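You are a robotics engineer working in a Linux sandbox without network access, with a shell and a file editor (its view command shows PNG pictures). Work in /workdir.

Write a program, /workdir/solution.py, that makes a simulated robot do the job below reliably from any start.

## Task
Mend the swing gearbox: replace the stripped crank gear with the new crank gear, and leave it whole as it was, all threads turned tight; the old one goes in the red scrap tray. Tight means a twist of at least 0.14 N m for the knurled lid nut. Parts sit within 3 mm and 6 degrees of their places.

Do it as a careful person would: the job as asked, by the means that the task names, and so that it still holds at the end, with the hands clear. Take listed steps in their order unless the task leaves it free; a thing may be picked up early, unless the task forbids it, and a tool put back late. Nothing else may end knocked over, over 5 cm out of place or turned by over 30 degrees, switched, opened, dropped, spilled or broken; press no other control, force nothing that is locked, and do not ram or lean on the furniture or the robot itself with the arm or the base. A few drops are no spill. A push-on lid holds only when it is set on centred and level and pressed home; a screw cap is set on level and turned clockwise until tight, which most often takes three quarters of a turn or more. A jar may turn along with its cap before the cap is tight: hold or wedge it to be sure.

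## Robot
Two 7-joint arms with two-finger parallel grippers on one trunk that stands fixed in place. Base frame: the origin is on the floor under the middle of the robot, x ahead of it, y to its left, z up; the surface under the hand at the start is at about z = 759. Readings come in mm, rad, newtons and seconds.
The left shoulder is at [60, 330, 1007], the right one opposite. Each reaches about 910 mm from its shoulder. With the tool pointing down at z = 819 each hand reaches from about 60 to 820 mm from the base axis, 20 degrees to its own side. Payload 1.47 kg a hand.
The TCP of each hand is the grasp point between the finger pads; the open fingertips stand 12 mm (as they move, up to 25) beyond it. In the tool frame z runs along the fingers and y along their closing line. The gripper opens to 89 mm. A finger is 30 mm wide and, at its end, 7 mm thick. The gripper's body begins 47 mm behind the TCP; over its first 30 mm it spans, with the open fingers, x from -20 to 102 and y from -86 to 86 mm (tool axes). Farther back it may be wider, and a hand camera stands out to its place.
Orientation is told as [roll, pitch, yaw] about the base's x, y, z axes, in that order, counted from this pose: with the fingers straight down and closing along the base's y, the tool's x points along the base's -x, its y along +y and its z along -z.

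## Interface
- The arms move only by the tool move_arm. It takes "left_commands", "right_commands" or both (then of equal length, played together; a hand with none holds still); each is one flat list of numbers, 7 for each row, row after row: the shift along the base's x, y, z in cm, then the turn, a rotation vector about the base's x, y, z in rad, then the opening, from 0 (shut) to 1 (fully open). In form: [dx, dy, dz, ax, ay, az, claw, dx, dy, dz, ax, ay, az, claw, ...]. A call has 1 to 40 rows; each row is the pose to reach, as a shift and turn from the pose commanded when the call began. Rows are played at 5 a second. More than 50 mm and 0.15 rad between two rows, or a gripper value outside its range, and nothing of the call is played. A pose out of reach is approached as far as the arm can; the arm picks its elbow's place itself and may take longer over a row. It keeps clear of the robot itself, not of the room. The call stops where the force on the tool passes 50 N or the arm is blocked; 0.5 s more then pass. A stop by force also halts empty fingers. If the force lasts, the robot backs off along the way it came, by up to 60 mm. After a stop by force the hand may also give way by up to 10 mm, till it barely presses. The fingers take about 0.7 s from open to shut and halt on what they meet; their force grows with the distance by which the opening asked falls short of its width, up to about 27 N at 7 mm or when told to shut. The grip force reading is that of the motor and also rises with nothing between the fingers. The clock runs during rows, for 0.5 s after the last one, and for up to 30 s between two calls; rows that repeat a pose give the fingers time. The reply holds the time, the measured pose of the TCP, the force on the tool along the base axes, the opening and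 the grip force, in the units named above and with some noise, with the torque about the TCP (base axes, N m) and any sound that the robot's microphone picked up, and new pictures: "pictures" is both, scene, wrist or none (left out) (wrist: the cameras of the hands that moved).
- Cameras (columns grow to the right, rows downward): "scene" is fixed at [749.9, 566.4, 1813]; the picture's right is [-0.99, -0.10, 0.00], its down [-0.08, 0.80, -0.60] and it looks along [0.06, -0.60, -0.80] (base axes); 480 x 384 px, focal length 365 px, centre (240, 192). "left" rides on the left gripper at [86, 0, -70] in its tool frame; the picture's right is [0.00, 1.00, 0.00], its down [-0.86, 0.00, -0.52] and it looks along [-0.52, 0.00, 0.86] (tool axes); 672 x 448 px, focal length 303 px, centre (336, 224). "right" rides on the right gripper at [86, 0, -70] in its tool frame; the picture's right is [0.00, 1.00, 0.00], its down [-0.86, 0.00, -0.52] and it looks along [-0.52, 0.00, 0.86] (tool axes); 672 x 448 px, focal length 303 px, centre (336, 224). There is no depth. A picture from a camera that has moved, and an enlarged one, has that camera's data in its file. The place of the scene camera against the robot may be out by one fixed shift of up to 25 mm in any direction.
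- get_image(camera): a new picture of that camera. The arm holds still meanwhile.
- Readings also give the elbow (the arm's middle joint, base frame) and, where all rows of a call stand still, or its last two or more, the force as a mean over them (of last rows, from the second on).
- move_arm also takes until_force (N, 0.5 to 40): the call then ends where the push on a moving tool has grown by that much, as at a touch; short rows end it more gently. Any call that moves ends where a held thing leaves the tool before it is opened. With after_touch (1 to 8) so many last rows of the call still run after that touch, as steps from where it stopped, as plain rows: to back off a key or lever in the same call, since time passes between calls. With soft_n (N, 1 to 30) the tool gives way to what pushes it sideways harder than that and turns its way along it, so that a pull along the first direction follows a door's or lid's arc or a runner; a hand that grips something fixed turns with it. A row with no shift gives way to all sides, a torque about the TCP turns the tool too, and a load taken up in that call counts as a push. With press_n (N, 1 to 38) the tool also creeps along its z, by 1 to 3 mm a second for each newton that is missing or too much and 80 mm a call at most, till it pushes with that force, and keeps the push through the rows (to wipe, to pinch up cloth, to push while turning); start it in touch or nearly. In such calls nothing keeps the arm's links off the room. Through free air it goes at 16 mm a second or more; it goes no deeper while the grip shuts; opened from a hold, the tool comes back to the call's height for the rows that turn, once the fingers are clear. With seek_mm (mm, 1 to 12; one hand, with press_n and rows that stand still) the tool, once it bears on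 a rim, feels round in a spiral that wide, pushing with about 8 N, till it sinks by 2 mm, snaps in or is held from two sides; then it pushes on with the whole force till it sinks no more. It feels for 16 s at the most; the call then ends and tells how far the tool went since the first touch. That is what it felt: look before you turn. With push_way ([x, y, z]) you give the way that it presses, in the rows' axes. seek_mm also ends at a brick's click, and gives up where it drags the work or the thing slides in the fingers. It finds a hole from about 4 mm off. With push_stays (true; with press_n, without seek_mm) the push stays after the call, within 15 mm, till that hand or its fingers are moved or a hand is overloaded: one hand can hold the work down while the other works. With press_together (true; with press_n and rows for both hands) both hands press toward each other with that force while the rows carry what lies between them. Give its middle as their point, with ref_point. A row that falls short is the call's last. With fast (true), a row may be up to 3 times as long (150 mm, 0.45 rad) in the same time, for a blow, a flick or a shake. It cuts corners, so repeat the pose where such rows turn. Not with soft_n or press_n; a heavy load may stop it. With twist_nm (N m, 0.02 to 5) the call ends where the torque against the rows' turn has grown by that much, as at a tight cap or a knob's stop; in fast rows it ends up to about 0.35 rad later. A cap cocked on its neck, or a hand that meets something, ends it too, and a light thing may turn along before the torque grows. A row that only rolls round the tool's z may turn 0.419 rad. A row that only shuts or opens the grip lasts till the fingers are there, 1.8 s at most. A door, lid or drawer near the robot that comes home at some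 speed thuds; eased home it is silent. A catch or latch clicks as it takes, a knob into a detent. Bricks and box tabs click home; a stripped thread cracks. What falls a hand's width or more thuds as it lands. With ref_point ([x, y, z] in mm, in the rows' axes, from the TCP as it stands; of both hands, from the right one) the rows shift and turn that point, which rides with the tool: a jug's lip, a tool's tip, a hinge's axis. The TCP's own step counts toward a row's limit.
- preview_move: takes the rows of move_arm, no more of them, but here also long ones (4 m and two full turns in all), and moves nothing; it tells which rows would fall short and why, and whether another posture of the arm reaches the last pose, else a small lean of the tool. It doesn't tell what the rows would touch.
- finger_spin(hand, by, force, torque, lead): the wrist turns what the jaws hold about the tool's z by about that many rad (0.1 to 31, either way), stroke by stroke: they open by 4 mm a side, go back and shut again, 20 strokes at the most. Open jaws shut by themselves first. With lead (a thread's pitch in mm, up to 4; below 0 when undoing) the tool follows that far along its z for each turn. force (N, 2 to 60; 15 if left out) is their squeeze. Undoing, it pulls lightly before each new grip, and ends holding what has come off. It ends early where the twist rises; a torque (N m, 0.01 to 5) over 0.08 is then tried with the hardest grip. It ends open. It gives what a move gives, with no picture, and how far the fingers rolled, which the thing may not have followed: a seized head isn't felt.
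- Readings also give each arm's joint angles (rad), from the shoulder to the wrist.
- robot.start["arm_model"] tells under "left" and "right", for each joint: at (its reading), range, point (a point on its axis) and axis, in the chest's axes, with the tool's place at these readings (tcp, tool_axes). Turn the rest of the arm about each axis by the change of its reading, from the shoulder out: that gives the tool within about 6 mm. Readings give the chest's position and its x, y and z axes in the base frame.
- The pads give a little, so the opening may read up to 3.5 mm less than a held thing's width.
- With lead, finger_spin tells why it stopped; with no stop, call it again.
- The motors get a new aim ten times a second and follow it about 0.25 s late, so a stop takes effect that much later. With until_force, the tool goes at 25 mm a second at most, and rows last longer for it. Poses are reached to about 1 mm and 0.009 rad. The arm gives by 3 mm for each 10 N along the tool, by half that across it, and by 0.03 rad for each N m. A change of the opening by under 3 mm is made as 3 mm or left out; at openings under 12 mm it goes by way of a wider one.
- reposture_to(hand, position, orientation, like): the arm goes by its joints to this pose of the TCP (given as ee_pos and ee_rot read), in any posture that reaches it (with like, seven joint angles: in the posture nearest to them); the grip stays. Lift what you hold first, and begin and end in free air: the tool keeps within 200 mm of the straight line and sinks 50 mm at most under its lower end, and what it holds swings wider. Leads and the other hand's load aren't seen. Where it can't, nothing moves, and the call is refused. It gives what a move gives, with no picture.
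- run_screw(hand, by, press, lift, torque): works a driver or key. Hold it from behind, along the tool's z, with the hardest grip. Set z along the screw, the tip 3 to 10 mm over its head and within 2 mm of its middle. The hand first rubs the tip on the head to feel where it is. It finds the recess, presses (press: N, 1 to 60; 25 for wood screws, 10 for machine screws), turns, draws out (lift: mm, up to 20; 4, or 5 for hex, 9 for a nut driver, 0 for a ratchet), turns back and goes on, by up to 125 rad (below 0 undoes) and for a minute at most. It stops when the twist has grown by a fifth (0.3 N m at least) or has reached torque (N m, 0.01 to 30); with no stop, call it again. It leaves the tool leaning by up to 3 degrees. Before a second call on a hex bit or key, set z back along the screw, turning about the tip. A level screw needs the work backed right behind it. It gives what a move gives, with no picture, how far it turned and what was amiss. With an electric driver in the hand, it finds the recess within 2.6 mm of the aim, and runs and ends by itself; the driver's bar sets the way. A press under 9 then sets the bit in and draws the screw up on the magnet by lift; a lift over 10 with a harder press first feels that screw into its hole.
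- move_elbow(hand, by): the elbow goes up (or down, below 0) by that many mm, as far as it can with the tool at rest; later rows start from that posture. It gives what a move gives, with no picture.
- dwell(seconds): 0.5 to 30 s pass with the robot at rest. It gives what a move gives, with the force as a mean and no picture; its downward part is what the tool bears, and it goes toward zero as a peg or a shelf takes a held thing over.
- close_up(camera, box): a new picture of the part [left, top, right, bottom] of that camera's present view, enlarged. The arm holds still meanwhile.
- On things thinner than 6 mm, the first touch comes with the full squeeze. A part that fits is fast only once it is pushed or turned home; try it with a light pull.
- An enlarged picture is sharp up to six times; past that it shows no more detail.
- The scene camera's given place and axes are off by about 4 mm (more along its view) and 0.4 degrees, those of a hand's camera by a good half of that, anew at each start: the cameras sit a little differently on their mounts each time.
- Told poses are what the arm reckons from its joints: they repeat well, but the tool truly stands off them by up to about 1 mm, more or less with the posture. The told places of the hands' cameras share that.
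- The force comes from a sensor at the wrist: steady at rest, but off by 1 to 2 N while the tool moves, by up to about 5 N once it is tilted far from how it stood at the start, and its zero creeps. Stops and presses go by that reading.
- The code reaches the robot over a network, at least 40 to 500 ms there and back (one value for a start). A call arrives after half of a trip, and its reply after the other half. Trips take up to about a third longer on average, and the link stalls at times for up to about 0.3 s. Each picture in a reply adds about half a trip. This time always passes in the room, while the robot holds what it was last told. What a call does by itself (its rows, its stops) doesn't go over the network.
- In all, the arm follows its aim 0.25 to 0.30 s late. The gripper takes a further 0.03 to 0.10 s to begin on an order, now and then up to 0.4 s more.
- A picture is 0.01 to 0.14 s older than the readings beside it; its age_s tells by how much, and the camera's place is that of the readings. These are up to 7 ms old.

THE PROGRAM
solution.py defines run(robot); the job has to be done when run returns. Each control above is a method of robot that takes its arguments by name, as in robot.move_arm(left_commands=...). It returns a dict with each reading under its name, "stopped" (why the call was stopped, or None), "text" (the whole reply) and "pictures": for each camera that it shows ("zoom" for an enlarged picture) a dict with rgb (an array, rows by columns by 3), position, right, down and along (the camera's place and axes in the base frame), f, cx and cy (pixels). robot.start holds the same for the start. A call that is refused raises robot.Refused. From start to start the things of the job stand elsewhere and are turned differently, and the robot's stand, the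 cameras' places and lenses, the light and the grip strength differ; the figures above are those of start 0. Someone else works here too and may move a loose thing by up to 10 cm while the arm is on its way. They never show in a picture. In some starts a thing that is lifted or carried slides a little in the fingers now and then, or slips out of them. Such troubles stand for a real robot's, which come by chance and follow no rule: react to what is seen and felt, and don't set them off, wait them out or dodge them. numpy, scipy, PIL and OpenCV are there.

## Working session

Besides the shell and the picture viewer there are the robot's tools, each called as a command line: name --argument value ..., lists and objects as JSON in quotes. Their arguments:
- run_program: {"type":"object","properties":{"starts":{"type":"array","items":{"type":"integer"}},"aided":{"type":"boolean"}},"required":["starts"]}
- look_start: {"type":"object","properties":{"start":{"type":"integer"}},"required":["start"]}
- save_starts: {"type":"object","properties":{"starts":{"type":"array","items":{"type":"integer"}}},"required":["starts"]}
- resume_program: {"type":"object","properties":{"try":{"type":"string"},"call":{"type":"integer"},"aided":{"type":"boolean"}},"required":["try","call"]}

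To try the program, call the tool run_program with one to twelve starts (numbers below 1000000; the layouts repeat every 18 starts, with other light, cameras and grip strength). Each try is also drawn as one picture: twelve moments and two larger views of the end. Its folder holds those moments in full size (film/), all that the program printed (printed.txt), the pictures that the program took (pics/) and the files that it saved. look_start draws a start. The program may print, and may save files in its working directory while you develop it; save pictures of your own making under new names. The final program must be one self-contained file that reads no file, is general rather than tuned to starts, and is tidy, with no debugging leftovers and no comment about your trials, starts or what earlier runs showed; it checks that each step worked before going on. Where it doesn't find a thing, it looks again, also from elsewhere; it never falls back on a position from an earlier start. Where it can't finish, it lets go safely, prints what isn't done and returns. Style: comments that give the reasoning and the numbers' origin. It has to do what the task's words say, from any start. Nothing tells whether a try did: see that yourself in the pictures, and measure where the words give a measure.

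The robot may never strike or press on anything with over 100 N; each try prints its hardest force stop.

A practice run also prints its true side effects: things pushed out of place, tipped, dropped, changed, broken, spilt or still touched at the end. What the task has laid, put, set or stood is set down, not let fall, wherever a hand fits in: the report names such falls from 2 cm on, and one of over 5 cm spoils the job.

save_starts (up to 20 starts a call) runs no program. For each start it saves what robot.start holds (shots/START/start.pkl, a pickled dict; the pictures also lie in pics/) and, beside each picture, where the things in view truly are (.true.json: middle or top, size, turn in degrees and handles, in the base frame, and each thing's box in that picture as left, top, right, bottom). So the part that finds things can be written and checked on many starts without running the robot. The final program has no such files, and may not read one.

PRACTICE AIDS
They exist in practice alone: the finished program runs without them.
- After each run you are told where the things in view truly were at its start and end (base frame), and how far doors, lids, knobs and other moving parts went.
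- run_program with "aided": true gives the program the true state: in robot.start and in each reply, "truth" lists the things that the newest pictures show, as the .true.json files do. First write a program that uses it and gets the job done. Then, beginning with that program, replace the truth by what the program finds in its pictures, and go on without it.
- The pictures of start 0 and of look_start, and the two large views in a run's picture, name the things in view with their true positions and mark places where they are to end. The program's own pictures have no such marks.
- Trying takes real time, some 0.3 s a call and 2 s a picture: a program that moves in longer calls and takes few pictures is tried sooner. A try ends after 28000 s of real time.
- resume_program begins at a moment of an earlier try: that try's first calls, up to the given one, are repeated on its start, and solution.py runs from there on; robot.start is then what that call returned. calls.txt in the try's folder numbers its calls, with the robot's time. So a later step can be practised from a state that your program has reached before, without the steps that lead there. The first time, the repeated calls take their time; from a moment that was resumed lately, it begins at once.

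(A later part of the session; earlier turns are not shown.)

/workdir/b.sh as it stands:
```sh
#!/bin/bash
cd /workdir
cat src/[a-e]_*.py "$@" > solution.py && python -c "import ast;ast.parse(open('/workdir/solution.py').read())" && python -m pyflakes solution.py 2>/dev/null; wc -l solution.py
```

```bash
cd /workdir && sed -n 380,740p src/e_job.py
```

```text
                and pose.tilt < .1)

    def clear_grips(self, part, tools, jaws, margin):
        """At which of these tool poses the hand can come, shut, open and go untouched."""
        heights, clear = self.bench.obstacles(part, margin), np.ones(len(tools.p), bool)
        for back in np.linspace(0, APPROACH, 4):
            points = hand_points(jaws.opening) if back else hand_points(*jaws)
            clear[clear] = self.bench.gap(heights, (tools[clear] * Pose(-back * UP))(points)) > 1
        return clear

    def failures(self, tools):
        """How often a grip like each of these has been in vain, so that another is tried next."""
        counts = np.zeros(len(tools.p))
        for tool in self.tried:
            counts += (length(tools.p - tool.p) < 10) & (tools.angle_to(tool) < .5)
        return counts

    def plain_way(self, part):
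        """The plain grip in which the main arm can take the part as it stands, or None."""
        arm, pose = self.main, self.locate(part)
        if self.on_pin(part, pose):
            return plain_grip(part, self.spin)
        if not pose.upright:
            return None
        # A round part can be taken from any side. Taken as before, it goes back turned as it was;
        # failing that, the wrist should have little to turn on the way.
        spins = around(1 if part is LID else 24)
        grips = plain_grip(part, self.spin + spins)
        tools = pose * grips
        failures = self.failures(tools)
        turning = arm.twist(tools) - arm.twist(self.frame * grips[0])
        costs = np.where(spins, PI + np.abs(turning), 0) + 10 * failures
        for margin in (6, 4):
            clear = self.clear_grips(part, tools, part.jaws, margin)
            clear &= arm.reaches(tools) & (failures < 2)
            if clear.any():
                return grips[clear][np.argmin(costs[clear])]
        return None

    def slanted_ways(self, part, choices):
        """Ways to take a part as it lies and set it down more upright or nearer, best first."""
        pose, ways = self.locate(part), []
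        for arm, (grips, width, costs) in itertools.product(self.arms, choices):
            failures = self.failures(pose * grips)
            costs = costs + .6 * (arm is not self.main) + 3 * failures
            left = arm.reaches(pose * grips) & (failures < 2)
            # In a tight corner the fingers come with less room to spare, at a cost.
            for spare, margin, extra in ((16, 6, 0), (12, 2, .4), (8, 0, 1)):
                grips, costs, jaws = grips[left], costs[left], Jaws(width + spare, width)
                clear = self.clear_grips(part, pose * grips, jaws, margin)
                if clear.any():
                    ups, cost = best_rests(part, grips[clear], jaws)
                    cost += costs[clear] + extra + (PI - (pose * grips[clear]).tilt) ** 2 / 2
                    ways += [(cost[i], arm, grips[clear][i], jaws, ups[i])
                             for i in peaks(grips[clear].R.reshape(-1, 9), -cost, .25, 12)]
                left = ~clear
        return [way[1:] for way in sorted(ways, key=lambda way: way[0])[:60]]

    def resting_place(self, arm, part, grip, jaws, up, origin, floor=0):
        """The best pose in which to let go of a part, with its direction `up` pointing up: on the
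        bench or, with floor, in the tray. origin is the tool's pose from which it is carried."""
        bench, shape = self.bench, part.shape
        room, pitch = bench.room(floor, part), 2 if floor else 6
        spots = bench.cells[::pitch, ::pitch][room[::pitch, ::pitch] > part.bulk]
        spots = spots[length(spots - self.frame.p) < 330]
        tilted = Pose([0, 0, 0], turn(swing(up, UP)))
        lowest = shape.points[np.argmin(shape.points @ up)]
        foot = -tilted(shape.middle) * [1, 1, 0] + UP * (floor - lowest @ up)
        poses = Pose(spots[:, None], turn(UP, self.frame.heading + around(24))) * (tilted + foot)
        poses = poses[arm.reaches(poses * grip)]
        tools = poses * grip
        # It needs room as it is let go, and also once it has toppled over its lowest point.
        end, = toppled(part, up[None])
        fallen = Pose([0, 0, 0]).about(lowest, turn(swing(end, up)))
        sample = shape.points[::len(shape.points) // 60]
        free = room[bench.index(poses(np.vstack([sample, fallen(sample)])))].min(1)
        # A short, low carry with little turning, to a roomy place that is well within reach, and
        # away from the bench's edges: a round part that slips out on the way rolls on by 150 mm.
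        way = origin.p + np.linspace(0, 1, 8)[:, None, None] * (tools.p - origin.p)
        under_way = bench.obstacles(part, part.bulk, 30)[bench.index(way)].mean(0)
        to_edge = bench.distance(bench.beyond)[bench.index(poses.p)]
        cost = (length(tools.p - origin.p) * (1 + under_way / 40)
                + 15 * np.abs(arm.twist(tools) - arm.twist(origin))
                + 30 * tools.angle_to(origin) * (PI - tools.tilt)  # leant, the whole arm turns
                + 200 * sum(tools.angle_to(tool) < .3 for tool in self.dead_ends)
                + 6 * np.maximum(35 - free, 0) + np.maximum(arm.stretch(tools) - 570, 0)
                + 1.5 * np.maximum(150 - to_edge, 0) + 6 * np.maximum(60 - to_edge, 0))
        grips = [(tools, jaws)]
        if not floor:
            next_grip = Pose(poses.p + UP * part.grip_height, poses.R @ hand_axes(self.spin))
            handy = self.main.stretch(Pose(next_grip.p + 60 * UP, DOWN)) < STRETCH - 5
            if end[2] < .95:  # the grip that stands it up will have the camera beyond its top
                camera = bench.index(poses(fallen(85 * UP)))
                cost += 6 * np.maximum(70 - bench.distance(bench.housing > 30)[camera], 0)
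            elif part is LID and up[2] > .95:  # there is only one grip to fit it with
                handy = self.main.reaches(next_grip)
                grips.append((next_grip, part.jaws))
            cost += 1000 * ~handy
        ranking = np.argsort(cost)
        for batch in np.array_split(ranking[free[ranking] > 6][:1500], 10):
            for hands, jaws in grips:
                batch = batch[self.clear_grips(part, hands[batch], jaws, 6)]
            if len(batch):
                return poses[batch[0]]
        return None

    # Handling

    def take(self, part, grip, jaws):
        """Looks at the part once more from close by, grips it and lifts it free."""
        arm, bench, (opening, width) = self.arm, self.bench, jaws
        pose = bench.where[part]
        self.tried.append(pose * grip)
        self.travel(pose * grip * Pose(-APPROACH * UP), opening)
        loose = 0 if pose.upright else .06
        pose = self.inspect(part, pose, [8, 8, 0], [2, 2, 15 * loose, loose, loose, .05])
        del bench.where[part]
        if pose is None:
            raise Setback(f'the {part.name} is not where it was')
        pinned = self.on_pin(part, pose)
        if length(self.frame.local(pose.p) - part.seat) < 3:  # frame and camera are that good
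            self.home.setdefault(part, pose)
        tool = pose * grip
        arm.move(tool * Pose(-30 * UP))
        arm.align(tool * Pose(-30 * UP))
        if arm.feel(tool, force=5) > 4:
            arm.move(arm.tool * Pose(-30 * UP))
            raise Setback(f'the fingers met something on their way to the {part.name}')
        if part is NUT and pinned:
            arm.spin(by=-30, lead=-PITCH, force=60)
            if 'come off' not in arm.stopped:
                arm.set_jaws(opening)
                raise Setback('the nut has not come off its thread')
            pose = pose + UP * (arm.tool.p[2] - tool.p[2])
        arm.set_jaws(0)
        if abs(arm.opening - width) > max(4, .3 * width):
            arm.set_jaws(opening)
            arm.move(arm.tool * Pose(-30 * UP))
            raise Setback(f'the fingers did not close on the {part.name}')
        load = arm.tool.inverse() * pose
        arm.load = load + Y * (grip.inverse().p - load.p)  # the fingers centre it
        arm.held, arm.jaws = part, jaws
        rise, pull = self.frame.p[2] + part.pin + 6 - pose.p[2] if pinned else 10, 12
        if part is KNOB and pinned:  # a push fit holds with up to 30 N, under which the arm gives
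            rise, pull = rise + 15, 35
        if arm.feel(arm.tool + UP * rise, pull) > 4:
            self.let_go(part, None)
            raise Setback(f'the {part.name} is caught')

    def let_go(self, part, pose):
        """Opens and backs away. pose is where the part stays, or None if that has to be seen."""
        arm = self.arm
        arm.held = None
        arm.set_jaws(arm.jaws.opening)
        if pose is not None:
            self.bench.where[part] = pose
        arm.move(arm.tool * Pose(-APPROACH * UP))

    def set_down(self, pose):
        """Lowers the held part until it is felt to rest, and only then lets go."""
        arm, part = self.arm, self.arm.held
        tool = pose * arm.load.inverse()
        self.dead_ends.append(tool)
        self.travel(tool + 25 * UP)
        if arm.feel(tool + -10 * UP) > 10 + 12:  # more than it could have slid in the fingers
            self.bench.block(pose.p)
            raise Setback(f'something is in the way under the {part.name}')
        self.dead_ends.pop()
        # From under 10 degrees even the slim knob and nut fall onto their feet.
        level = turn(swing(pose.axis, UP)) @ pose.R
        standing = Pose(self.bench.rest(part, Pose(pose.p, level)).p, level)
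        self.let_go(part, standing if pose.tilt < .17 else None)

    def set_aside(self):
        """Sets the held part down on a free place of the bench, or else on whatever is under it."""
        arm, part = self.arm, self.arm.held
        grip = arm.load.inverse()
        ups, _ = best_rests(part, grip[None], arm.jaws)
        pose = self.resting_place(arm, part, grip, arm.jaws, ups[0], arm.tool)
        if pose is not None and len(self.dead_ends) < 4:
            return self.set_down(pose)
        self.dead_ends = []
        arm.feel(arm.tool + UP * (self.bench.level - arm.tool.p[2]))
        self.let_go(part, None)

    def shift(self, part):
        """Takes a part that has fallen over or is out of the main arm's plain reach, in whatever
        grip and hand will do, and sets it down as upright and handy as that grip allows."""
        lying = self.locate(part)
        for choices in (firm_grips(part), loose_grips(part, lying)):
            for arm, grip, jaws, up in self.slanted_ways(part, choices):
                start = lying * grip
                pose = self.resting_place(arm, part, grip, jaws, up, start)
                if pose is None:
                    continue
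                self.use(arm)
                before, end = start * Pose(-APPROACH * UP), pose * grip
                if arm.can_follow([before, start, start + 60 * UP, end + 60 * UP, end]):
                    self.take(part, grip, jaws)
                    return self.set_down(pose)
        del self.bench.where[part]
        raise Setback(f'there is no way to take hold of the {part.name}')

    def make_ready(self, part, on_bench=False):
        """Sees to it that the part stands where the main arm can take it; returns that grip."""
        for _ in range(4):  # one shift turns a part by about 90 degrees
            grip, raised = self.plain_way(part), self.locate(part).p[2] > self.bench.level + 2
            if grip is not None and not (on_bench and raised):
                return grip
            self.shift(part)
        raise Setback(f'the {part.name} will not stand up')

    def pick_up(self, part):
        grip = self.make_ready(part)
        self.use(self.main)
        self.take(part, grip, part.jaws)
        self.tried, self.dead_ends = [], []

    def insert(self, part, home):
        """Slips the held part onto its pin, down to its seat or to where it has to be driven."""
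        arm = self.arm
        axes = home.R @ hand_axes(self.spin)
        seat = home.p[2]
        tip = seat + part.pin - part.seat[2]

        def tool_at(height):
            return Pose([*home.p[:2], height] - axes @ arm.load.p, axes)

        def foot():
            return (arm.tool * arm.load).p[2]

        def check_grip():
            """A part slides in the fingers along its own axis, if at all."""
            spread = [.4, .4, 3, .03, .03, 0]
            pose = self.inspect(part, arm.tool * arm.load, [0, 0, 8], spread, SHADED)
            if pose is None or pose.tilt > .09:
                raise Setback(f'the {part.name} does not sit straight in the fingers')
            arm.load = arm.tool.inverse() * pose

        self.travel(tool_at(max(tip, self.frame.p[2] + PINS[-1][2]) + 14))
        check_grip()
        arm.feel(tool_at(tip + 4))
        arm.align(tool_at(foot()))
        # A gear on the teeth of the other is 6 mm too high. The nut's thread begins 3.5 mm over its
        # seat and the knob's snap 2 mm, and on the tips of their pins they are at least 9 mm high.
        enough = seat + (6 if part in (NUT, KNOB) else 3)
        arm.feel(tool_at(seat - 3))
        if foot() > enough:
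            arm.press(6, seek_mm=3)
            arm.feel(arm.tool + UP * (seat - 3 - foot()))
        if foot() > enough:
            check_grip()
        if foot() > enough:
            arm.feel(arm.tool + UP * (tip + 6 - foot()), force=16)
            raise Setback(f'the {part.name} does not go down on its pin')

    def tighten(self):
        """Returns whether the nut ran down its four turns of thread and then took the torque."""
        arm = self.arm
        arm.held = None  # the jaws let go of it between the strokes
        rolled = arm.spin(by=30, lead=PITCH, force=30, torque=TIGHT)
        if 'rose to the torque' not in arm.stopped:
            return False
        # A little more for safety, as far as the pads hold: they slip at 0.2 to 0.4 N m.
        arm.spin(calls=1, by=6, force=60, torque=1.4 * TIGHT)
        return rolled > 15

    def push_knob(self):
        """Returns whether the knob snapped home. Push fits take up to 30 N."""
        for force in (15, 25, 35):
            if not self.arm.snapped:
                self.arm.press(force, seek_mm=3)
        return self.arm.snapped

    # The steps

    def take_off(self, part):
        if self.on_pin(part, self.locate(part)):
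            self.pick_up(part)
            self.set_aside()
        self.make_ready(part, on_bench=True)

    def scrap(self):
        arm, bench = self.main, self.bench
        if TRAY not in bench.where:
            self.find_tray()
        self.pick_up(OLD_GEAR)
        yaw = yaw_and_lean(arm.tool)[0]
        self.travel(self.viewpoint(bench.where[TRAY].p, 80, yaw, arm.opening))
        if not self.tray_in_place():
            raise Setback('the tray is not where it was')
        # To reach a far tray the hand leans, and the gear comes down on its rim first.
        for lean in (0, .2, -.2, .4, -.4, .6, -.6):
            grip = arm.load.inverse()
            up = turn(grip.R[:, 1], lean) @ UP
            pose = self.resting_place(arm, OLD_GEAR, grip, arm.jaws, up, arm.tool, TRAY_FLOOR)
            if pose is not None:
                break
        else:
            raise Setback('the tray is out of reach')
        self.set_down(pose)
        if not self.scrapped():
            raise Setback('the stripped gear does not lie in the tray')

    def scrapped(self):
        """Whether new pictures show the stripped gear within the tray's walls."""
        where, pose, middle = self.bench.where, self.locate(OLD_GEAR), OLD_GEAR.shape.middle
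        self.travel(self.viewpoint(pose(middle), 200, yaw_and_lean(self.arm.tool)[0], OPEN), OPEN)
        if self.inspect(OLD_GEAR, pose, [8, 8, 0], [2, 2, 0, 0, 0, 0], SEEN) is None:
            self.find(OLD_GEAR)
        if not self.tray_in_place():
            self.find_tray()
        return (np.abs(where[TRAY].local(where[OLD_GEAR](middle))) < [42, 32, 28]).all()

    def put_on(self, part):
        arm = self.main
        home = self.home.get(OLD_GEAR if part is NEW_GEAR else part) or self.frame * Pose(part.seat)
        self.pick_up(part)
        arm.snapped = False
        self.insert(part, home)
        fast = self.tighten() if part is NUT else self.push_knob() if part is KNOB else True
        self.let_go(part, home)
        self.travel(home * plain_grip(part, self.spin) + APPROACH * UP, part.jaws.opening)
        pose = self.inspect(part, home, [0, 0, 8], [.5, .5, 3, .04, .04, .03], SEEN)
        seated = pose is not None and self.on_pin(part, pose) and pose.p[2] < home.p[2] + 3.5
        if not seated or pose.tilt > .07:
            del self.bench.where[part]
            raise Setback(f'the {part.name} does not sit right')
        if not fast:
            raise Setback(f'the {part.name} is not fast')

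    def review(self):
        if not self.scrapped():
            self.scrap()

    def finish(self):
        """Leaves the hands empty and clear, whatever has happened."""
        try:
            if self.arm:
                self.persist('take the hand clear', lambda: self.withdraw(self.arm))
        except Stuck as trouble:
            print(f'The hand is not clear: {trouble}.')


def run(robot):
    job = Job(robot)
    steps = job.steps()
    try:
        while steps:
            job.persist(*steps[0])
            steps.pop(0)
        print('The gearbox is mended.')
    except Exception as trouble:  # of whatever kind, the hand still has to let go safely
        print(f'Giving up: {trouble}. Not done: ' + '; '.join(task for task, _ in steps) + '.')
    job.finish()
```

```bash
cd /workdir && cat src/b_vision.py src/c_bench.py
```

```text
# ---------------------------------------------------------------------------------------------
# Seeing
# ---------------------------------------------------------------------------------------------

def bench_colour(rgb):
    """The log colour of the bench top: the commonest hue among a wide picture's bright pixels."""
    logs = np.log(cv2.blur(rgb, (5, 5))[::4, ::4].reshape(-1, 3) + 6.)
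    logs = logs[logs.mean(1) >= np.percentile(logs.mean(1), 60)]
    hues = logs[:, [0, 2]] - logs[:, 1:2]
    near = np.ones(len(hues), bool)
    for radius in (.08, .04, .03, .02):
        nearer = np.abs(hues - np.median(hues[near], 0)).max(1) < radius
        near = nearer if nearer.any() else near
    return np.median(logs[near], 0)


class View:
    """A picture with its camera. A hand's picture also knows where the fingers are in it."""

    def __init__(self, picture, white, tool=None, opening=None, shift=np.zeros(3)):
        self.rgb, self.white, self.tool, self.opening = picture['rgb'], white, tool, opening
        self.eye = np.array(picture['position'], float) + (0 if tool is None else tool.R @ shift)
        self.axes = np.array([picture['right'], picture['down'], picture['along']], float)
        self.focal, self.centre = picture['f'], np.array([picture['cx'], picture['cy']]) - .5
        self.edge_maps = {}

    def project(self, points):
        seen = (points - self.eye) @ self.axes.T
        return self.centre + self.focal * seen[..., :2] / np.maximum(seen[..., 2:], 1)

    def scale(self, point):
        """Pixels to a millimetre at this point."""
        return self.focal / length(point - self.eye)

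    def sample(self, image, points):
        """Values of an image where these points show; zero outside of it."""
        pixels = self.project(points).astype(np.float32).reshape(-1, 1, 2)
        chunks = np.array_split(pixels, len(pixels) // 32000 + 1)  # remap's limit is 2 ** 15
        values = [cv2.remap(image, chunk.reshape(1, -1, 2), None, cv2.INTER_LINEAR)[0]
                  for chunk in chunks]
        return np.concatenate(values).reshape(points.shape[:-1] + image.shape[2:])

    def sees(self, points, margin):
        """Which points are in the picture, and by this margin clear of the fingers."""
        pixels = self.project(points)
        seen = (pixels > 2).all(-1) & (pixels < np.array(self.rgb.shape[1::-1]) - 3).all(-1)
        if self.tool is not None:
            local = self.tool.local(points)
            # Each point is tested against the finger on its own side, mirrored to +y.
            mirror = np.where([False, True, False] & (local < 0), -1, 1)
            eye = self.tool.local(self.eye) * mirror
            rays = local * mirror - eye + 1e-6
            for low, high in finger_blocks(self.opening):
                a, b = (low - margin - eye) / rays, (high + margin - eye) / rays
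                seen &= np.minimum(a, b).max(-1) > np.minimum(np.maximum(a, b).min(-1), 1)
        return seen

    def edges(self, blur):
        """The direction of the edges (as a vector at twice its angle) at a blur in pixels.

        Contrast is divided out down to the grain of the picture, so that the faint outline of the
        white gear on the pale bench counts as much as that of the black knob."""
        level = max(0, round(2 * np.log2(blur)))
        if level not in self.edge_maps:
            blur = 2 ** (level / 2)
            opponents = np.float32([[.33, 1.4, -.8], [.34, -1.4, -.8], [.33, 0, 1.6]])
            logs = cv2.GaussianBlur(np.log(self.rgb + np.float32(12)) @ opponents, (0, 0), blur)
            dx, dy = (cv2.Sobel(logs, -1, *order) * (blur / 8) for order in ((1, 0), (0, 1)))
            xx, yy, xy = (dx * dx).sum(2), (dy * dy).sum(2), (dx * dy).sum(2)
            energy = (xx + yy + cv2.GaussianBlur(xx + yy, (0, 0), 2.5 * blur)) / 2 + .015 ** 2
            self.edge_maps[level] = np.dstack([xx - yy, 2 * xy]) / energy[..., None]
        return self.edge_maps[level]

    def colours(self):
        """For each of COLOURS, the chance at each pixel that it is that colour."""
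        smooth = cv2.GaussianBlur(np.float32(self.rgb), (0, 0), max(1, self.focal / 500))
        logs = np.log(smooth + 6) - np.float32(self.white)
        tones = np.dstack([logs.mean(2), logs[..., 0] - logs[..., 1], logs[..., 2] - logs[..., 1]])
        likeness = collections.Counter()
        for name, mean, spread in COLOURS:
            distance = (((tones - np.float32(mean)) / np.float32(spread)) ** 2).sum(2)
            # Long tails allow for gloss and shade.
            likeness[name] += (1 + distance / 8) ** -5.5 / np.float32(np.prod(spread))
        total = sum(likeness.values()) + 8  # the constant stands for all other colours
        return {name: value / total for name, value in likeness.items()}


class Outline:
    """The edges of a shape that a view should show, if the shape stands about at this pose."""

    def __init__(self, shape, pose, view):
        eye = pose.local(view.eye)
        curves = shape.curves(eye)
        points, ways = (np.vstack([curve[i] for curve in curves]) for i in (0, 1))
        toothed = np.concatenate([np.full(len(curve[0]), curve[2]) for curve in curves])
        steps = np.geomspace(.6, 2 * shape.radius + shape.height, 24)[:, None]
        seen = ~shape.blocks(points[:, None] + unit(eye - points)[:, None] * steps).any(1)
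        seen &= view.sees(pose(points), .3)
        self.points, self.toothed, self.view = points[seen], toothed[seen], view
        along = view.project(pose(self.points + .1 * ways[seen])) - view.project(pose(self.points))
        angles = 2 * np.arctan2(along[:, 1], along[:, 0])
        self.normals = -np.stack([np.cos(angles), np.sin(angles)], 1)
        self.scale = view.scale(pose(shape.middle))

    def response(self, poses, blur):
        """For each pose, the summed strength of edges that run the right way (blur in mm)."""
        total = np.zeros(len(poses.p))
        # Teeth make a smooth edge only at a blur of about their own size.
        for which, width in ((~self.toothed, blur), (self.toothed, max(blur, .8))):
            if which.any():
                edges = self.view.edges(width * self.scale)
                found = self.view.sample(edges, poses(self.points[which]))
                total += (found * self.normals[which]).sum((1, 2))
        return total


def edge_score(outlines, poses, blur):
    """About 1 where the whole outline lies on edges; a few points alone can't score that."""
    count = sum(len(outline.points) for outline in outlines)
    return sum(outline.response(poses, blur) for outline in outlines) / max(count, 40)


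def colour_score(thing, pose, views, shifts):
    """How much more of the thing's colour lies within its silhouette than round it (-1 to 1)."""
    shape, total = thing.shape, 0
    size = np.hypot(shape.radius, shape.height / 2)
    across = np.linspace(-1.2 * size, 1.2 * size, 17)
    for view in views:
        sight = unit(pose.local(view.eye) - shape.middle)
        side = unit(np.cross(sight, [.6, .8, .01]))
        screen = shape.middle + grid(across, across) @ np.array([side, np.cross(sight, side)])
        rays = screen[:, None] + np.linspace(-size, size, 21)[:, None] * sight
        within = shape.covers(rays).any(1)
        border = ndimage.binary_dilation(within.reshape(17, 17), np.ones((3, 3))).ravel() & ~within
        seen = view.sees(pose(screen), 0)
        within, border = within & seen, border & seen
        weights = within / max(within.sum(), 5) - border / max(border.sum(), 5)
        if weights.any():
            points = (pose + shifts)(screen[weights != 0])
            total = total + view.sample(view.colours[thing.colour], points) @ weights[weights != 0]
    return total / len(views)


def refine(shape, pose, views, spread, blurs):
    """Moves a pose onto the edges, from coarse blur to fine, by the cross-entropy method.

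    spread tells how far it is likely to be off: along the base's axes, then about its own."""
    spread = np.array(spread, float)
    free = spread > 0
    travel = (spread * np.repeat([1, .7 * shape.radius + 5], 3))[free]

    def moved(samples):
        change = np.zeros(samples.shape[:-1] + (6,))
        change[..., free] = samples * spread[free]
        return pose.about(shape.middle, pose.R @ turn(change[..., 3:])) + change[..., :3]

    random = np.random.default_rng(0)
    weights = np.log(21 / np.arange(1, 21))
    weights /= weights.sum()
    mean, scatter = np.zeros(free.sum()), 0
    for blur in blurs:
        outlines = [Outline(shape, moved(mean), view) for view in views]
        scatter = scatter + np.diag(np.minimum(1.5 * blur / travel, 1) ** 2)
        for _ in range(5):
            samples = random.multivariate_normal(mean, scatter, 200)
            # Going one spread away from the guess has to gain about 1 % of a perfect score.
            merit = 60 * edge_score(outlines, moved(samples), blur) - (samples ** 2).sum(1) / 2
            best = samples[np.argsort(-merit)[:len(weights)]]
            scatter, mean = ((best - mean).T * weights) @ (best - mean), weights @ best
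    return moved(mean)


def judge(thing, pose, views):
    """Edge and colour score together: near 2 for a thing in full view, near 0 for bare bench."""
    outlines = [Outline(thing.shape, pose, view) for view in views]
    edges = edge_score(outlines, pose[None], .25)
    return float((edges + colour_score(thing, pose, views, np.zeros((1, 3))))[0])


def best_of(thing, poses, views):
    return max(((judge(thing, pose, views), pose) for pose in poses), key=lambda pair: pair[0])


def fit(thing, views, guesses, reach, spread, keep=1):
    """Tries each guessed pose at all shifts within reach, and refines the best few that differ."""
    shape, grain = thing.shape, thing.shape.grain
    shifts = grain * grid(*(np.arange(-(far // grain), far // grain + 1) for far in reach))
    poses, scores = [], []
    for guess in guesses:
        outlines = [Outline(shape, guess, view) for view in views]
        score = edge_score(outlines, guess + shifts, .65 * grain)
        score += colour_score(thing, guess, views, shifts)
        poses.append(guess + shifts[np.argmax(score)])
        scores.append(score.max())
    # Poses differ by their axis and, for a box, by the line of its long side.
    traits = [np.append(pose.axis, np.outer(pose.R[:, 0], pose.R[:, 0]) * isinstance(shape, Shell))
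              for pose in poses]
    blurs = np.geomspace(.6 * grain, .2, 4)
    return [refine(shape, poses[i], views, spread, blurs)
            for i in peaks(np.array(traits), scores, .45, keep)]


def recognise(thing, views, middle, doubt):
    """The pose of a thing that lies any way up about at this point, and its score.

    doubt tells what to take off the score of a pose in which the thing could hardly lie."""
    shape, boxy = thing.shape, isinstance(thing.shape, Shell)
    count = 70 if boxy else 200  # directions spread evenly by the golden angle, 24 or 14 deg apart
    ups = turn(UP, 2.39996 * np.arange(count)) @ turn(Y, np.arccos(np.linspace(1, -1, count)))
    if boxy:  # its twins cover the other half of the directions, and of the turns about them
        ups = (ups[:count // 2, None] @ turn(UP, around(24)[:12])).reshape(-1, 3, 3)
    guesses = [Pose(middle - up @ shape.middle, up) for up in ups]

    def merit(pose):
        """The views disagree by about a millimetre, so each judges the pose nudged to suit it."""
        nudged = (refine(shape, pose, [view], [1.5] * 3 + [0] * 3, (.6, .3)) for view in views)
        scores = [judge(thing, near, [view]) for near, view in zip(nudged, views)]
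        return np.mean(scores) - doubt(pose)

    reach, spread = [3.01 * shape.grain] * 3, [1.5 * shape.grain] * 3 + [.3, .3, .3 * boxy]
    merits = {pose: merit(pose) for pose in fit(thing, views, guesses, reach, spread, keep=8)}
    best = max(merits, key=merits.get)
    for twin in shape.twins:
        pose, = fit(thing, views, [best * twin], reach, spread)
        merits[pose] = merit(pose)
    return max(merits.items(), key=lambda pair: pair[1])


def blobs(thing, views, centre, reach, floor, count, bias=lambda points: 0):
    """Likely places of a thing's middle: spots of its colour and size on which the views agree.
    Such a spot scores 0.3 to 0.6, and bias adds what else is known about the places."""
    across = np.arange(-reach, reach + 1, thing.bulk / 4)
    heights = np.arange(8, 105, min(thing.bulk / 2, 8))  # it may lie on top of the gearbox
    points = grid(centre[0] + across, centre[1] + across, floor + heights)
    total = witnesses = 0
    for view in views:
        chance, size = view.colours[thing.colour], thing.bulk * view.scale(centre)
        spot, surround = (cv2.GaussianBlur(chance, (0, 0), k * size) for k in (.5, 1.6))
        seen = view.sees(points, 3)
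        total, witnesses = total + view.sample(spot - surround, points) * seen, witnesses + seen
    # One view alone is worth less and leaves the height open: then the lowest place is taken.
    scores = total / np.maximum(witnesses, 1.33) - .0005 * (points[:, 2] - floor) + bias(points)
    return [points[i] for i in peaks(points * [1, 1, .3], scores, 2 * thing.bulk, count)]


def find_gearbox(views, centre, reach, floors, pitch):
    """The rough pose of the whole gearbox from its pattern of colours, and a score up to 1."""
    along, abreast = np.arange(-50, 121, 24), [-20, 10, 40]
    plate = np.vstack([grid(along, [-33, 55], [8]), grid([-55], abreast, [8])])
    beside = np.vstack([grid(along, [-58, 81], [0]), grid([-80], abreast, [0])])
    pattern = [('green', 3, plate), ('bench', 1, beside),  # colour, weight and points
               ('grey', 1, grid([-14, 0, 40], [-16, 16], [72])),
               ('brass', 1.5, grid([-37], [0], [84, 90])),
               ('black', 1, grid([21], [-2], [92, 100]))]

    def blurred(view, colour, width):
        return cv2.GaussianBlur(view.colours[colour], (0, 0), width * view.scale(centre))

    chances = [{colour: blurred(view, colour, pitch / 2) for colour, _, _ in pattern}
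               for view in views]
    across = np.arange(-reach, reach + 1, pitch)
    places = grid(centre[0] + across, centre[1] + across, floors)
    # Only places with some green near them are worth the whole pattern.
    green = sum(view.sample(blurred(view, 'green', 40), places) for view in views)
    places = places[np.argsort(-green)[:2500]]
    found = []
    for yaw in around(int(400 / pitch)):
        poses = Pose(places, turn(UP, yaw))
        score = sum(weight * view.sample(chance[colour], poses(points)).mean(1)
                    for view, chance in zip(views, chances) for colour, weight, points in pattern)
        found.append((poses[np.argmax(score)], score.max() / 7.5 / len(views)))
    return max(found, key=lambda pair: pair[1])


def camera_shift(pictures, tool):
    """How far a hand camera sits from its told place (tool frame), judged by the open fingers.

    The brightest value of each pixel over several pictures leaves the black fingers on a light
    ground. tool is the pose at the first picture."""
    view = View(dict(pictures[0], rgb=np.max([picture['rgb'] for picture in pictures], 0)), None)
    jaws, across = OpenJaws(), np.arange(-6, 6.1, .75)
    shifts = grid(across, across, np.arange(-16, 16.1, 1.6)) @ view.axes
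    scores = edge_score([Outline(jaws, tool, view)], tool + shifts, 1)
    fits = [refine(jaws, tool + shifts[i], [view], [2, 2, 2, 0, 0, 0], (.6, .35))
            for i in peaks(shifts, scores, 3, 3)]
    best = max(fits, key=lambda pose: edge_score([Outline(jaws, pose, view)], pose[None], .35)[0])
    return -tool.local(best.p)


# ---------------------------------------------------------------------------------------------
# What stands where
# ---------------------------------------------------------------------------------------------

class Bench:
    """The bench as heights on a grid in the gearbox frame, with the poses of the loose things."""

    CELL, HALF = 2, 450

    def __init__(self, frame, views):
        self.frame, self.level, self.where = frame, frame.p[2], {}
        across = np.arange(-self.HALF, self.HALF + 1, self.CELL)
        x, y = np.meshgrid(across, across, indexing='ij')
        self.cells = frame(np.dstack([x, y, 0 * x]).reshape(-1, 3)).reshape(x.shape + (3,))
        self.housing = np.zeros(x.shape, np.float32)
        for x0, x1, y0, y1, top in HOUSING:
            self.housing[(x >= x0) & (x <= x1) & (y >= y0) & (y <= y1)] = top
        for x0, y0, top in PINS:
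            self.housing[np.hypot(x - x0, y - y0) <= 2.6] = top
        self.known = self.within(self.housing > 0, 25)  # 25 mm for its shadow
        self.beside = self.within(self.housing > 0, 70) & ~self.known
        self.learn(views)

    def distance(self, mask):
        """For each cell, how far the nearest cell of the mask is."""
        return self.CELL * cv2.distanceTransform(np.uint8(~mask), cv2.DIST_L2, 5)

    def within(self, mask, radius):
        return self.distance(mask) <= radius

    def learn(self, views):
        """Notes where these views show bare bench top, and what that leaves unexplained."""
        for view in views:
            # The room's floor can have the bench's colour, but a sharp step lies between them:
            # so the bench is what is pale, smooth and in one piece with the gearbox's surroundings.
            logs = np.log(view.sample(np.float32(view.rgb), self.cells) + 6) - view.white
            tone = logs.mean(2)
            smooth = ndimage.gaussian_gradient_magnitude(tone, 1.5) < .012
            pale = (tone > -.5) & (np.ptp(ndimage.gaussian_filter(logs, (1, 1, 0)), axis=2) < .15)
            patches = ndimage.label(ndimage.binary_opening(smooth & pale, iterations=3))[0]
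            counts = np.bincount(patches[self.beside], minlength=patches.max() + 1)
            counts[0] = 0
            self.known |= self.within((counts > 300)[patches], 4) & view.sees(self.cells, 3)
        # Stains and specks under 24 mm are no obstacles, and pale patches elsewhere are no bench.
        patches = ndimage.label(~self.within(~self.within(self.known, 12), 12))[0]
        self.top = patches == patches[self.index(self.frame.p)]
        # Between the robot and the bench is only air. Anything else that isn't known counts as
        # an obstacle, and where it is over 110 mm across, as a tall one (or the bench's end).
        bearing = np.int32(np.degrees(np.arctan2(self.cells[..., 1], self.cells[..., 0])))
        ranges, front = length(self.cells[..., :2]), np.full(361, np.inf)
        np.minimum.at(front, bearing[self.top], ranges[self.top])
        front = ndimage.maximum_filter1d(front, 5, mode='wrap')
        self.clutter = ~self.top & (ranges > front[bearing] + 30)
        self.tall = self.within(self.distance(~self.clutter) > 55, 60)
        self.beyond = self.tall | ~(self.top | self.clutter)

    def index(self, points):
        cells = np.rint((self.frame.local(points)[..., :2] + self.HALF) / self.CELL).astype(int)
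        cells = np.clip(cells, 0, len(self.housing) - 1)
        return cells[..., 0], cells[..., 1]

    def footprint(self, thing, pose):
        points, heights = pose(thing.shape.points), np.zeros_like(self.housing)
        np.maximum.at(heights, self.index(points), points[:, 2] - self.level)
        return ndimage.grey_closing(heights, 3)

    def note(self, thing, pose):
        """Notes where a thing was seen, which also accounts for the bench that it hides."""
        self.where[thing] = pose
        if np.abs(pose(thing.shape.middle)[2] - self.level) < 20:
            self.known |= self.within(self.footprint(thing, pose) > 0, 8)
            self.learn([])

    def block(self, point):
        """Notes that something unseen stands at this place."""
        self.known &= length(self.cells - point) > 30
        self.learn([])

    def solids(self, without=None):
        others = [self.footprint(thing, pose) for thing, pose in self.where.items()
                  if thing is not without]
        return np.max([self.housing] + others, 0)

    def obstacles(self, without=None, margin=4, tall=500):
        """Heights to keep above, widened by margin. Small unknown things count as 30 mm high."""
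        heights = np.maximum(self.solids(without), np.where(self.tall, tall, 30 * self.clutter))
        disc = cv2.getStructuringElement(cv2.MORPH_ELLIPSE, (2 * (margin // self.CELL) + 1,) * 2)
        return cv2.dilate(np.float32(heights), disc)

    def gap(self, heights, points):
        """By how much the lowest of these points clears the heights."""
        return (points[..., 2] - self.level - heights[self.index(points)]).min(-1)

    def supports(self, part):
        """The broad surfaces on which a part could lie; a pose off by 2 mm still meets them."""
        return ndimage.grey_erosion(self.solids(part), 3)

    def bias(self, thing, near):
        """A function that rates places for a thing's middle: not off the bench, within a solid or
        in mid-air, and rather near the given point and away from the furniture."""
        solids, size = self.solids(thing), thing.bulk + 1
        low = ndimage.grey_erosion(solids, 3)
        high = ndimage.grey_dilation(solids, size) + 1.6 * thing.bulk
        odds = -.15 * self.within(self.tall, 20) - (self.distance(self.top) > 40)

        def rate(points):
            cells, heights = self.index(points), points[:, 2] - self.level
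            return (odds[cells] - ((heights < low[cells]) | (heights > high[cells]))
                    - .0005 * length((points - near)[:, :2]))
        return rate

    def doubt(self, part):
        """A function that rates how unlikely it is for the part to lie in a pose: in mid-air, or
        sunk into something."""
        supports, props = self.supports(part), ndimage.grey_dilation(self.solids(part), 3)

        def rate(pose):
            if part is LID and length(self.frame.local(pose(part.shape.middle)) - 48 * UP) < 9:
                return 2.  # that is the open box itself, which has the lid's size and colour
            points = pose(part.shape.points)
            amiss = max(self.gap(props, points), -self.gap(supports, points))
            return np.clip(.03 * (amiss - 3), 0, .3)
        return rate

    def rest(self, part, pose):
        """A seen pose made tidy: level if it nearly is, and lying on what is under it."""
        shape = part.shape
        level = pose.tilt < 2.5 / shape.radius
        if isinstance(shape, Shell):
            axes = turn(UP, pose.heading) if level else pose.R
        else:  # a round part's y is taken level, as the best line to close the fingers along
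            axes = self.frame.R if level else \
                turn(UP, np.arctan2(pose.axis[1], pose.axis[0])) @ turn(Y, pose.tilt)
        pose = pose.about(shape.middle, axes)
        gap = self.gap(self.supports(part), pose(shape.points))
        return pose + UP * (-gap if abs(gap) < 4.5 else 0)

    def room(self, floor, without):
        """For each cell of the bench top (floor 0) or the tray's floor, the free room round it."""
        return self.distance(~self.top | (np.abs(self.solids(without) - floor) > 2))
```

```bash
cd /workdir && ./b.sh && cp solution.py /workdir/dev/solution_baseline.py && grep -c truth solution.py; cat dev/hook.py | head -80; cat dev/drophook.py
```

```text
1771 solution.py
0


# ======================= DEV HOOK =======================
import pickle as _pickle, time as _time, traceback as _tb
np.set_printoptions(suppress=True,precision=2,linewidth=220)
_DEPTH=[0]; _PICS=[]; _TR={}; _CALLS=[0]; _CLOCK=[0]; _STAT=[]
_NAMES={'knob':'swing knob','lid nut':'knurled lid nut','lid':'gearbox lid','worm wheel':'worm wheel','stripped crank gear':'stripped crank gear','new crank gear':'new crank gear','scrap tray':'red scrap tray'}
def _log(*a):
    with open('log.txt','a') as f: print(' '*_DEPTH[0]+' '.join(map(str,a)),file=f)
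def _fmt(x):
    if isinstance(x,Thing): return x.name
    if isinstance(x,Arm): return x.side
    if isinstance(x,Pose):
        if x.p.ndim>1: return 'poses'
        if x.R[2,2]<-.3:
            y,l=yaw_and_lean(x); return f'<{x.p.round(1)} yaw {np.degrees(y):.0f} lean {np.degrees(length(l)):.0f}>'
        return f'<{x.p.round(1)} hd {np.degrees(x.heading):.0f} tilt {np.degrees(x.tilt):.1f}>'
    if isinstance(x,View): return 'v'
    if isinstance(x,(list,tuple)): return '['+','.join(_fmt(y) for y in x[:6])+']'
    if isinstance(x,(float,np.floating)): return f'{x:.2f}'
    if callable(x): return 'f'
    return str(x)[:60]
class _Proxy:
    def __init__(s,r): s._r=r; s.start=r.start; s.Refused=r.Refused; _TR.update({o['name']:o for o in r.start.get('truth') or []})
    def __getattr__(s,n):
        f=getattr(s._r,n)
        def g(**k):
            r=f(**k); _CALLS[0]+=1; _CLOCK[0]=r.get('clock',_CLOCK[0])
            _TR.update({o['name']:o for o in r.get('truth') or []})
            side=k.get('hand') or ('left' if 'left_commands' in k else 'right' if 'right_commands' in k else None)
            for c,p in (r.get('pictures') or {}).items():
                q=dict(p); q['png']=cv2.imencode('.jpg',q.pop('rgb')[:,:,::-1],[1,95])[1]
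                a=[a for a in _JOB[0].arms if a.side==k.get('camera')]
                _PICS.append(dict(tag=str(_CALLS[0]),pic=q,tool=a and (a[0].tool.p,a[0].tool.R),width=a and a[0].opening,truth=r.get('truth'),side=k.get('camera')))
                _log(f'#{_CALLS[0]} pic {len(_PICS)-1}')
            if side and n!='preview_move':
                extra=[x[:170] for x in r['text'].split('\n') if x and not x.startswith(('left_','right_','chest','clock','left joints','right joints'))]
                o={a:b for a,b in k.items() if 'commands' not in a and a!='hand'}
                rows=len(k.get(side+'_commands',[]))//7
                _log(f'#{_CALLS[0]} t{r["clock"]} {side[0]} {rows}r',_fmt(Pose(r[side+'_ee_pos'],Rotation.from_euler('xyz',r[side+'_ee_rot']).as_matrix()@DOWN)),'F',np.array(r[side+'_ft_force']),'w',r[side+'_width'],'j',np.array(r[side+'_joint angles']),'e',round(r[side+'_elbow'][2]-1007),o or '',extra or '')
            elif n=='preview_move': _log(f'#{_CALLS[0]} preview',r['text'][:150].replace('\n',' '))
            return r
        return g
_JOB=[None]
def _wrap(cls,n):
    f=getattr(cls,n)
    def g(s,*a,**k):
        _log('>',n,*map(_fmt,a),k or ''); _DEPTH[0]+=1; t=_time.process_time()
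        try: r=f(s,*a,**k)
        except Exception as e:
            _DEPTH[0]-=1; _log('!',n,repr(e),'' if isinstance(e,(Setback,Stuck)) else _tb.format_exc()); raise
        _DEPTH[0]-=1
        t=_time.process_time()-t
        if r is not None or t>3: _log('<',n,_fmt(r),f'{t:.1f}s',_err(a[0],r) if n=='inspect' and r is not None else '')
        return r
    setattr(cls,n,g)
def _err(part,pose):
    o=_TR.get(_NAMES[part.name])
    return '' if o is None else f'ERR {pose(part.shape.middle)-np.array(o["centre"])}'
for _n in 'survey first_sight measure_gearbox set_frame touch_bench find_tray fit_tray find inspect plain_way resting_place take let_go set_down set_aside shift insert tighten push_knob take_off scrap scrapped put_on withdraw'.split():
    if hasattr(Job,_n): _wrap(Job,_n)
_wrap(Arm,'reset')
_judge=judge
def judge(thing,pose,views):
    s=_judge(thing,pose,views)
    import sys
    who=sys._getframe(1).f_code.co_name
    if who not in ('merit','<listcomp>','<genexpr>'): _log('judge',who,thing.name,f'{s:.2f}',_fmt(pose),_err(thing,pose))
    return s
_best_of=best_of
def best_of(thing,poses,views):
    import sys
    s,pose=_best_of(thing,poses,views)
    _log('judge',sys._getframe(1).f_code.co_name,thing.name,f'{s:.2f}',_fmt(pose),_err(thing,pose),'' if pose is poses[0] or length(pose.p-poses[0].p)<1.5 else 'ALT')
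    return s,pose
_recognise=recognise
def recognise(thing,views,middle,doubt):
    p,s=_recognise(thing,views,middle,doubt); _log('recognise',thing.name,middle,f'{s:.2f}',_fmt(p),_err(thing,p)); return p,s
_init=Job.__init__
def _i(s,robot): _JOB[0]=s; _init(s,robot)

# ---- forced drops (dev only) ----
_DROP=dict(p=.25,n=3,parts=None,chain=.15)
_SEED=0
_rng=[None]; _dropped=[]
_move=Arm.move
def _dmove(s,*goals,opening=None):
    if _rng[0] is None: _rng[0]=np.random.default_rng(int(s.robot.start['pictures']['scene']['rgb'].sum())+_SEED)
    r=_rng[0]
    if s.held and _DROP['n']>0 and length((goals[-1].p-s.tool.p)[:2])>30 and (not _DROP['parts'] or s.held.name in _DROP['parts']) and r.random()<(_DROP['chain'] if s.held.name in _dropped else _DROP['p']):
        _DROP['n']-=1; _dropped.append(s.held.name)
        poses=s.route(goals,step=25)[:40]; k=r.integers(0,len(poses)-1)
        poses=poses[:k+3]
        rows=np.array(s.commands(poses)[s.side+'_commands']).reshape(-1,7); rows[k:,6]=min(1,(s.opening+12)/OPEN)
        name=s.held.name; s.held=None
        s.read(s.robot.move_arm(**{s.side+'_commands':rows.ravel().tolist()})); s.claw=0; s.play([s.tool]*4)
        _log('FORCED DROP',name,_JOB[0].frame.local(poses[k].p))
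        raise Setback('dropped')
    return _move(s,*goals,opening=opening)
Arm.move=_dmove
def _persist(self,task,step):
    n=0; out=[]
    try:
        while n<7:
            try:
                if self.arm and self.arm.held: self.set_aside()
                return step()
            except Setback as e:
                out.append(str(e)); n+=str(e)!='dropped'
        raise Stuck('too often')
    finally:
        del _dropped[:]
        if out: print(task+':','; '.join(out))
Job.persist=_persist
```

run_program --starts '[2001,2002,2003]'

```text
start 2001: the program ran to its end; ended at 867 s after 277 calls; force stops 0; side effects: none; picture: runs/067_start2001/film.png
truly, at the start (base frame, mm): new crank gear middle [597.0, 90.0, 772.0], turned 138.0 degrees; gearbox lid middle [510.0, -92.0, 823.0], turned -90.0 degrees; knurled lid nut middle [510.0, -55.0, 841.0], turned -90.0 degrees; swing knob middle [508.0, -113.0, 847.0], turned -90.0 degrees; swing scrap top [502.0, 58.0, 763.0], turned 93.0 degrees; red scrap tray middle [502.0, 58.0, 771.0], turned 93.0 degrees
truly, at the end (base frame, mm): gearbox lid middle [510.0, -93.0, 823.0], turned -90.0 degrees; knurled lid nut middle [510.0, -55.0, 841.0], turned -33.0 degrees; swing knob middle [508.0, -113.0, 847.0], turned -90.0 degrees; stripped crank gear middle [503.0, 57.0, 776.0], turned -90.0 degrees; swing scrap top [502.0, 58.0, 763.0], turned 93.0 degrees
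truly, parts that move: press ram slides from 0 (shut) to 44 (open) mm: -0 at the start, -0 to -0 on the way, -0 at the end
unscrew the lid nut: it slipped out of the fingers; trying again
fit the worm wheel: it slipped out of the fingers; trying again
The gearbox is mended.

start 2002: the program ran to its end; ended at 771 s after 226 calls; force stops 0; side effects: none; picture: runs/067_start2002/film.png
truly, at the start (base frame, mm): new crank gear middle [519.0, -99.0, 772.0], turned -85.0 degrees; gearbox lid middle [610.0, -142.0, 823.0], turned -90.0 degrees; knurled lid nut middle [610.0, -105.0, 841.0], turned -90.0 degrees; swing knob middle [608.0, -163.0, 847.0], turned -90.0 degrees; swing scrap top [572.0, 39.0, 763.0], turned 8.0 degrees; red scrap tray middle [572.0, 39.0, 771.0], turned 8.0 degrees
truly, at the end (base frame, mm): new crank gear middle [608.0, -136.0, 812.0], turned -88.0 degrees; gearbox lid middle [611.0, -141.0, 823.0], turned -90.0 degrees; knurled lid nut middle [610.0, -105.0, 841.0], turned 2.0 degrees; swing knob middle [608.0, -163.0, 847.0], turned -90.0 degrees; stripped crank gear middle [569.0, 35.0, 776.0], turned -90.0 degrees; swing scrap top [572.0, 39.0, 763.0], turned 8.0 degrees
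truly, parts that move: press lever turns from 0 (shut) to 115 (open) degrees: -0 at the start, -0 to -0 on the way, -0 at the end; press ram slides from 0 (shut) to 44 (open) mm: -0 at the start, -0 to -0 on the way, -0 at the end
fit the lid: the fingers did not close on the lid; trying again
The gearbox is mended.

start 2003: the program ran to its end; ended at 684 s after 222 calls; force stops 0; side effects: none; picture: runs/067_start2003/film.png
truly, at the start (base frame, mm): new crank gear middle [468.0, 399.0, 772.0], turned 22.0 degrees; gearbox lid middle [567.0, 437.0, 823.0], turned -45.0 degrees; knurled lid nut middle [541.0, 463.0, 841.0], turned -45.0 degrees; swing knob middle [581.0, 421.0, 847.0], turned -45.0 degrees; swing scrap top [428.0, 561.0, 763.0], turned 173.0 degrees; red scrap tray middle [428.0, 561.0, 771.0], turned 173.0 degrees
truly, at the end (base frame, mm): gearbox lid middle [568.0, 437.0, 823.0], turned -45.0 degrees; knurled lid nut middle [541.0, 463.0, 841.0], turned -34.0 degrees; swing knob middle [581.0, 421.0, 847.0], turned -45.0 degrees; stripped crank gear middle [434.0, 562.0, 776.0], turned -60.0 degrees; swing scrap top [428.0, 561.0, 763.0], turned 173.0 degrees; red scrap tray middle [428.0, 561.0, 771.0], turned 173.0 degrees
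truly, parts that move: press ram slides from 0 (shut) to 44 (open) mm: -0 at the start, -0 to -0 on the way, -0 at the end; press lever turns from 0 (shut) to 115 (open) degrees: -0 at the start, -0 to -0 on the way, -0 at the end; left front guard clip turns from 0 (shut) to 90 (open) degrees: 90 at the start, 90 to 90 on the way, 90 at the end
fit the worm wheel: the worm wheel is not where it was; trying again
The gearbox is mended.
```

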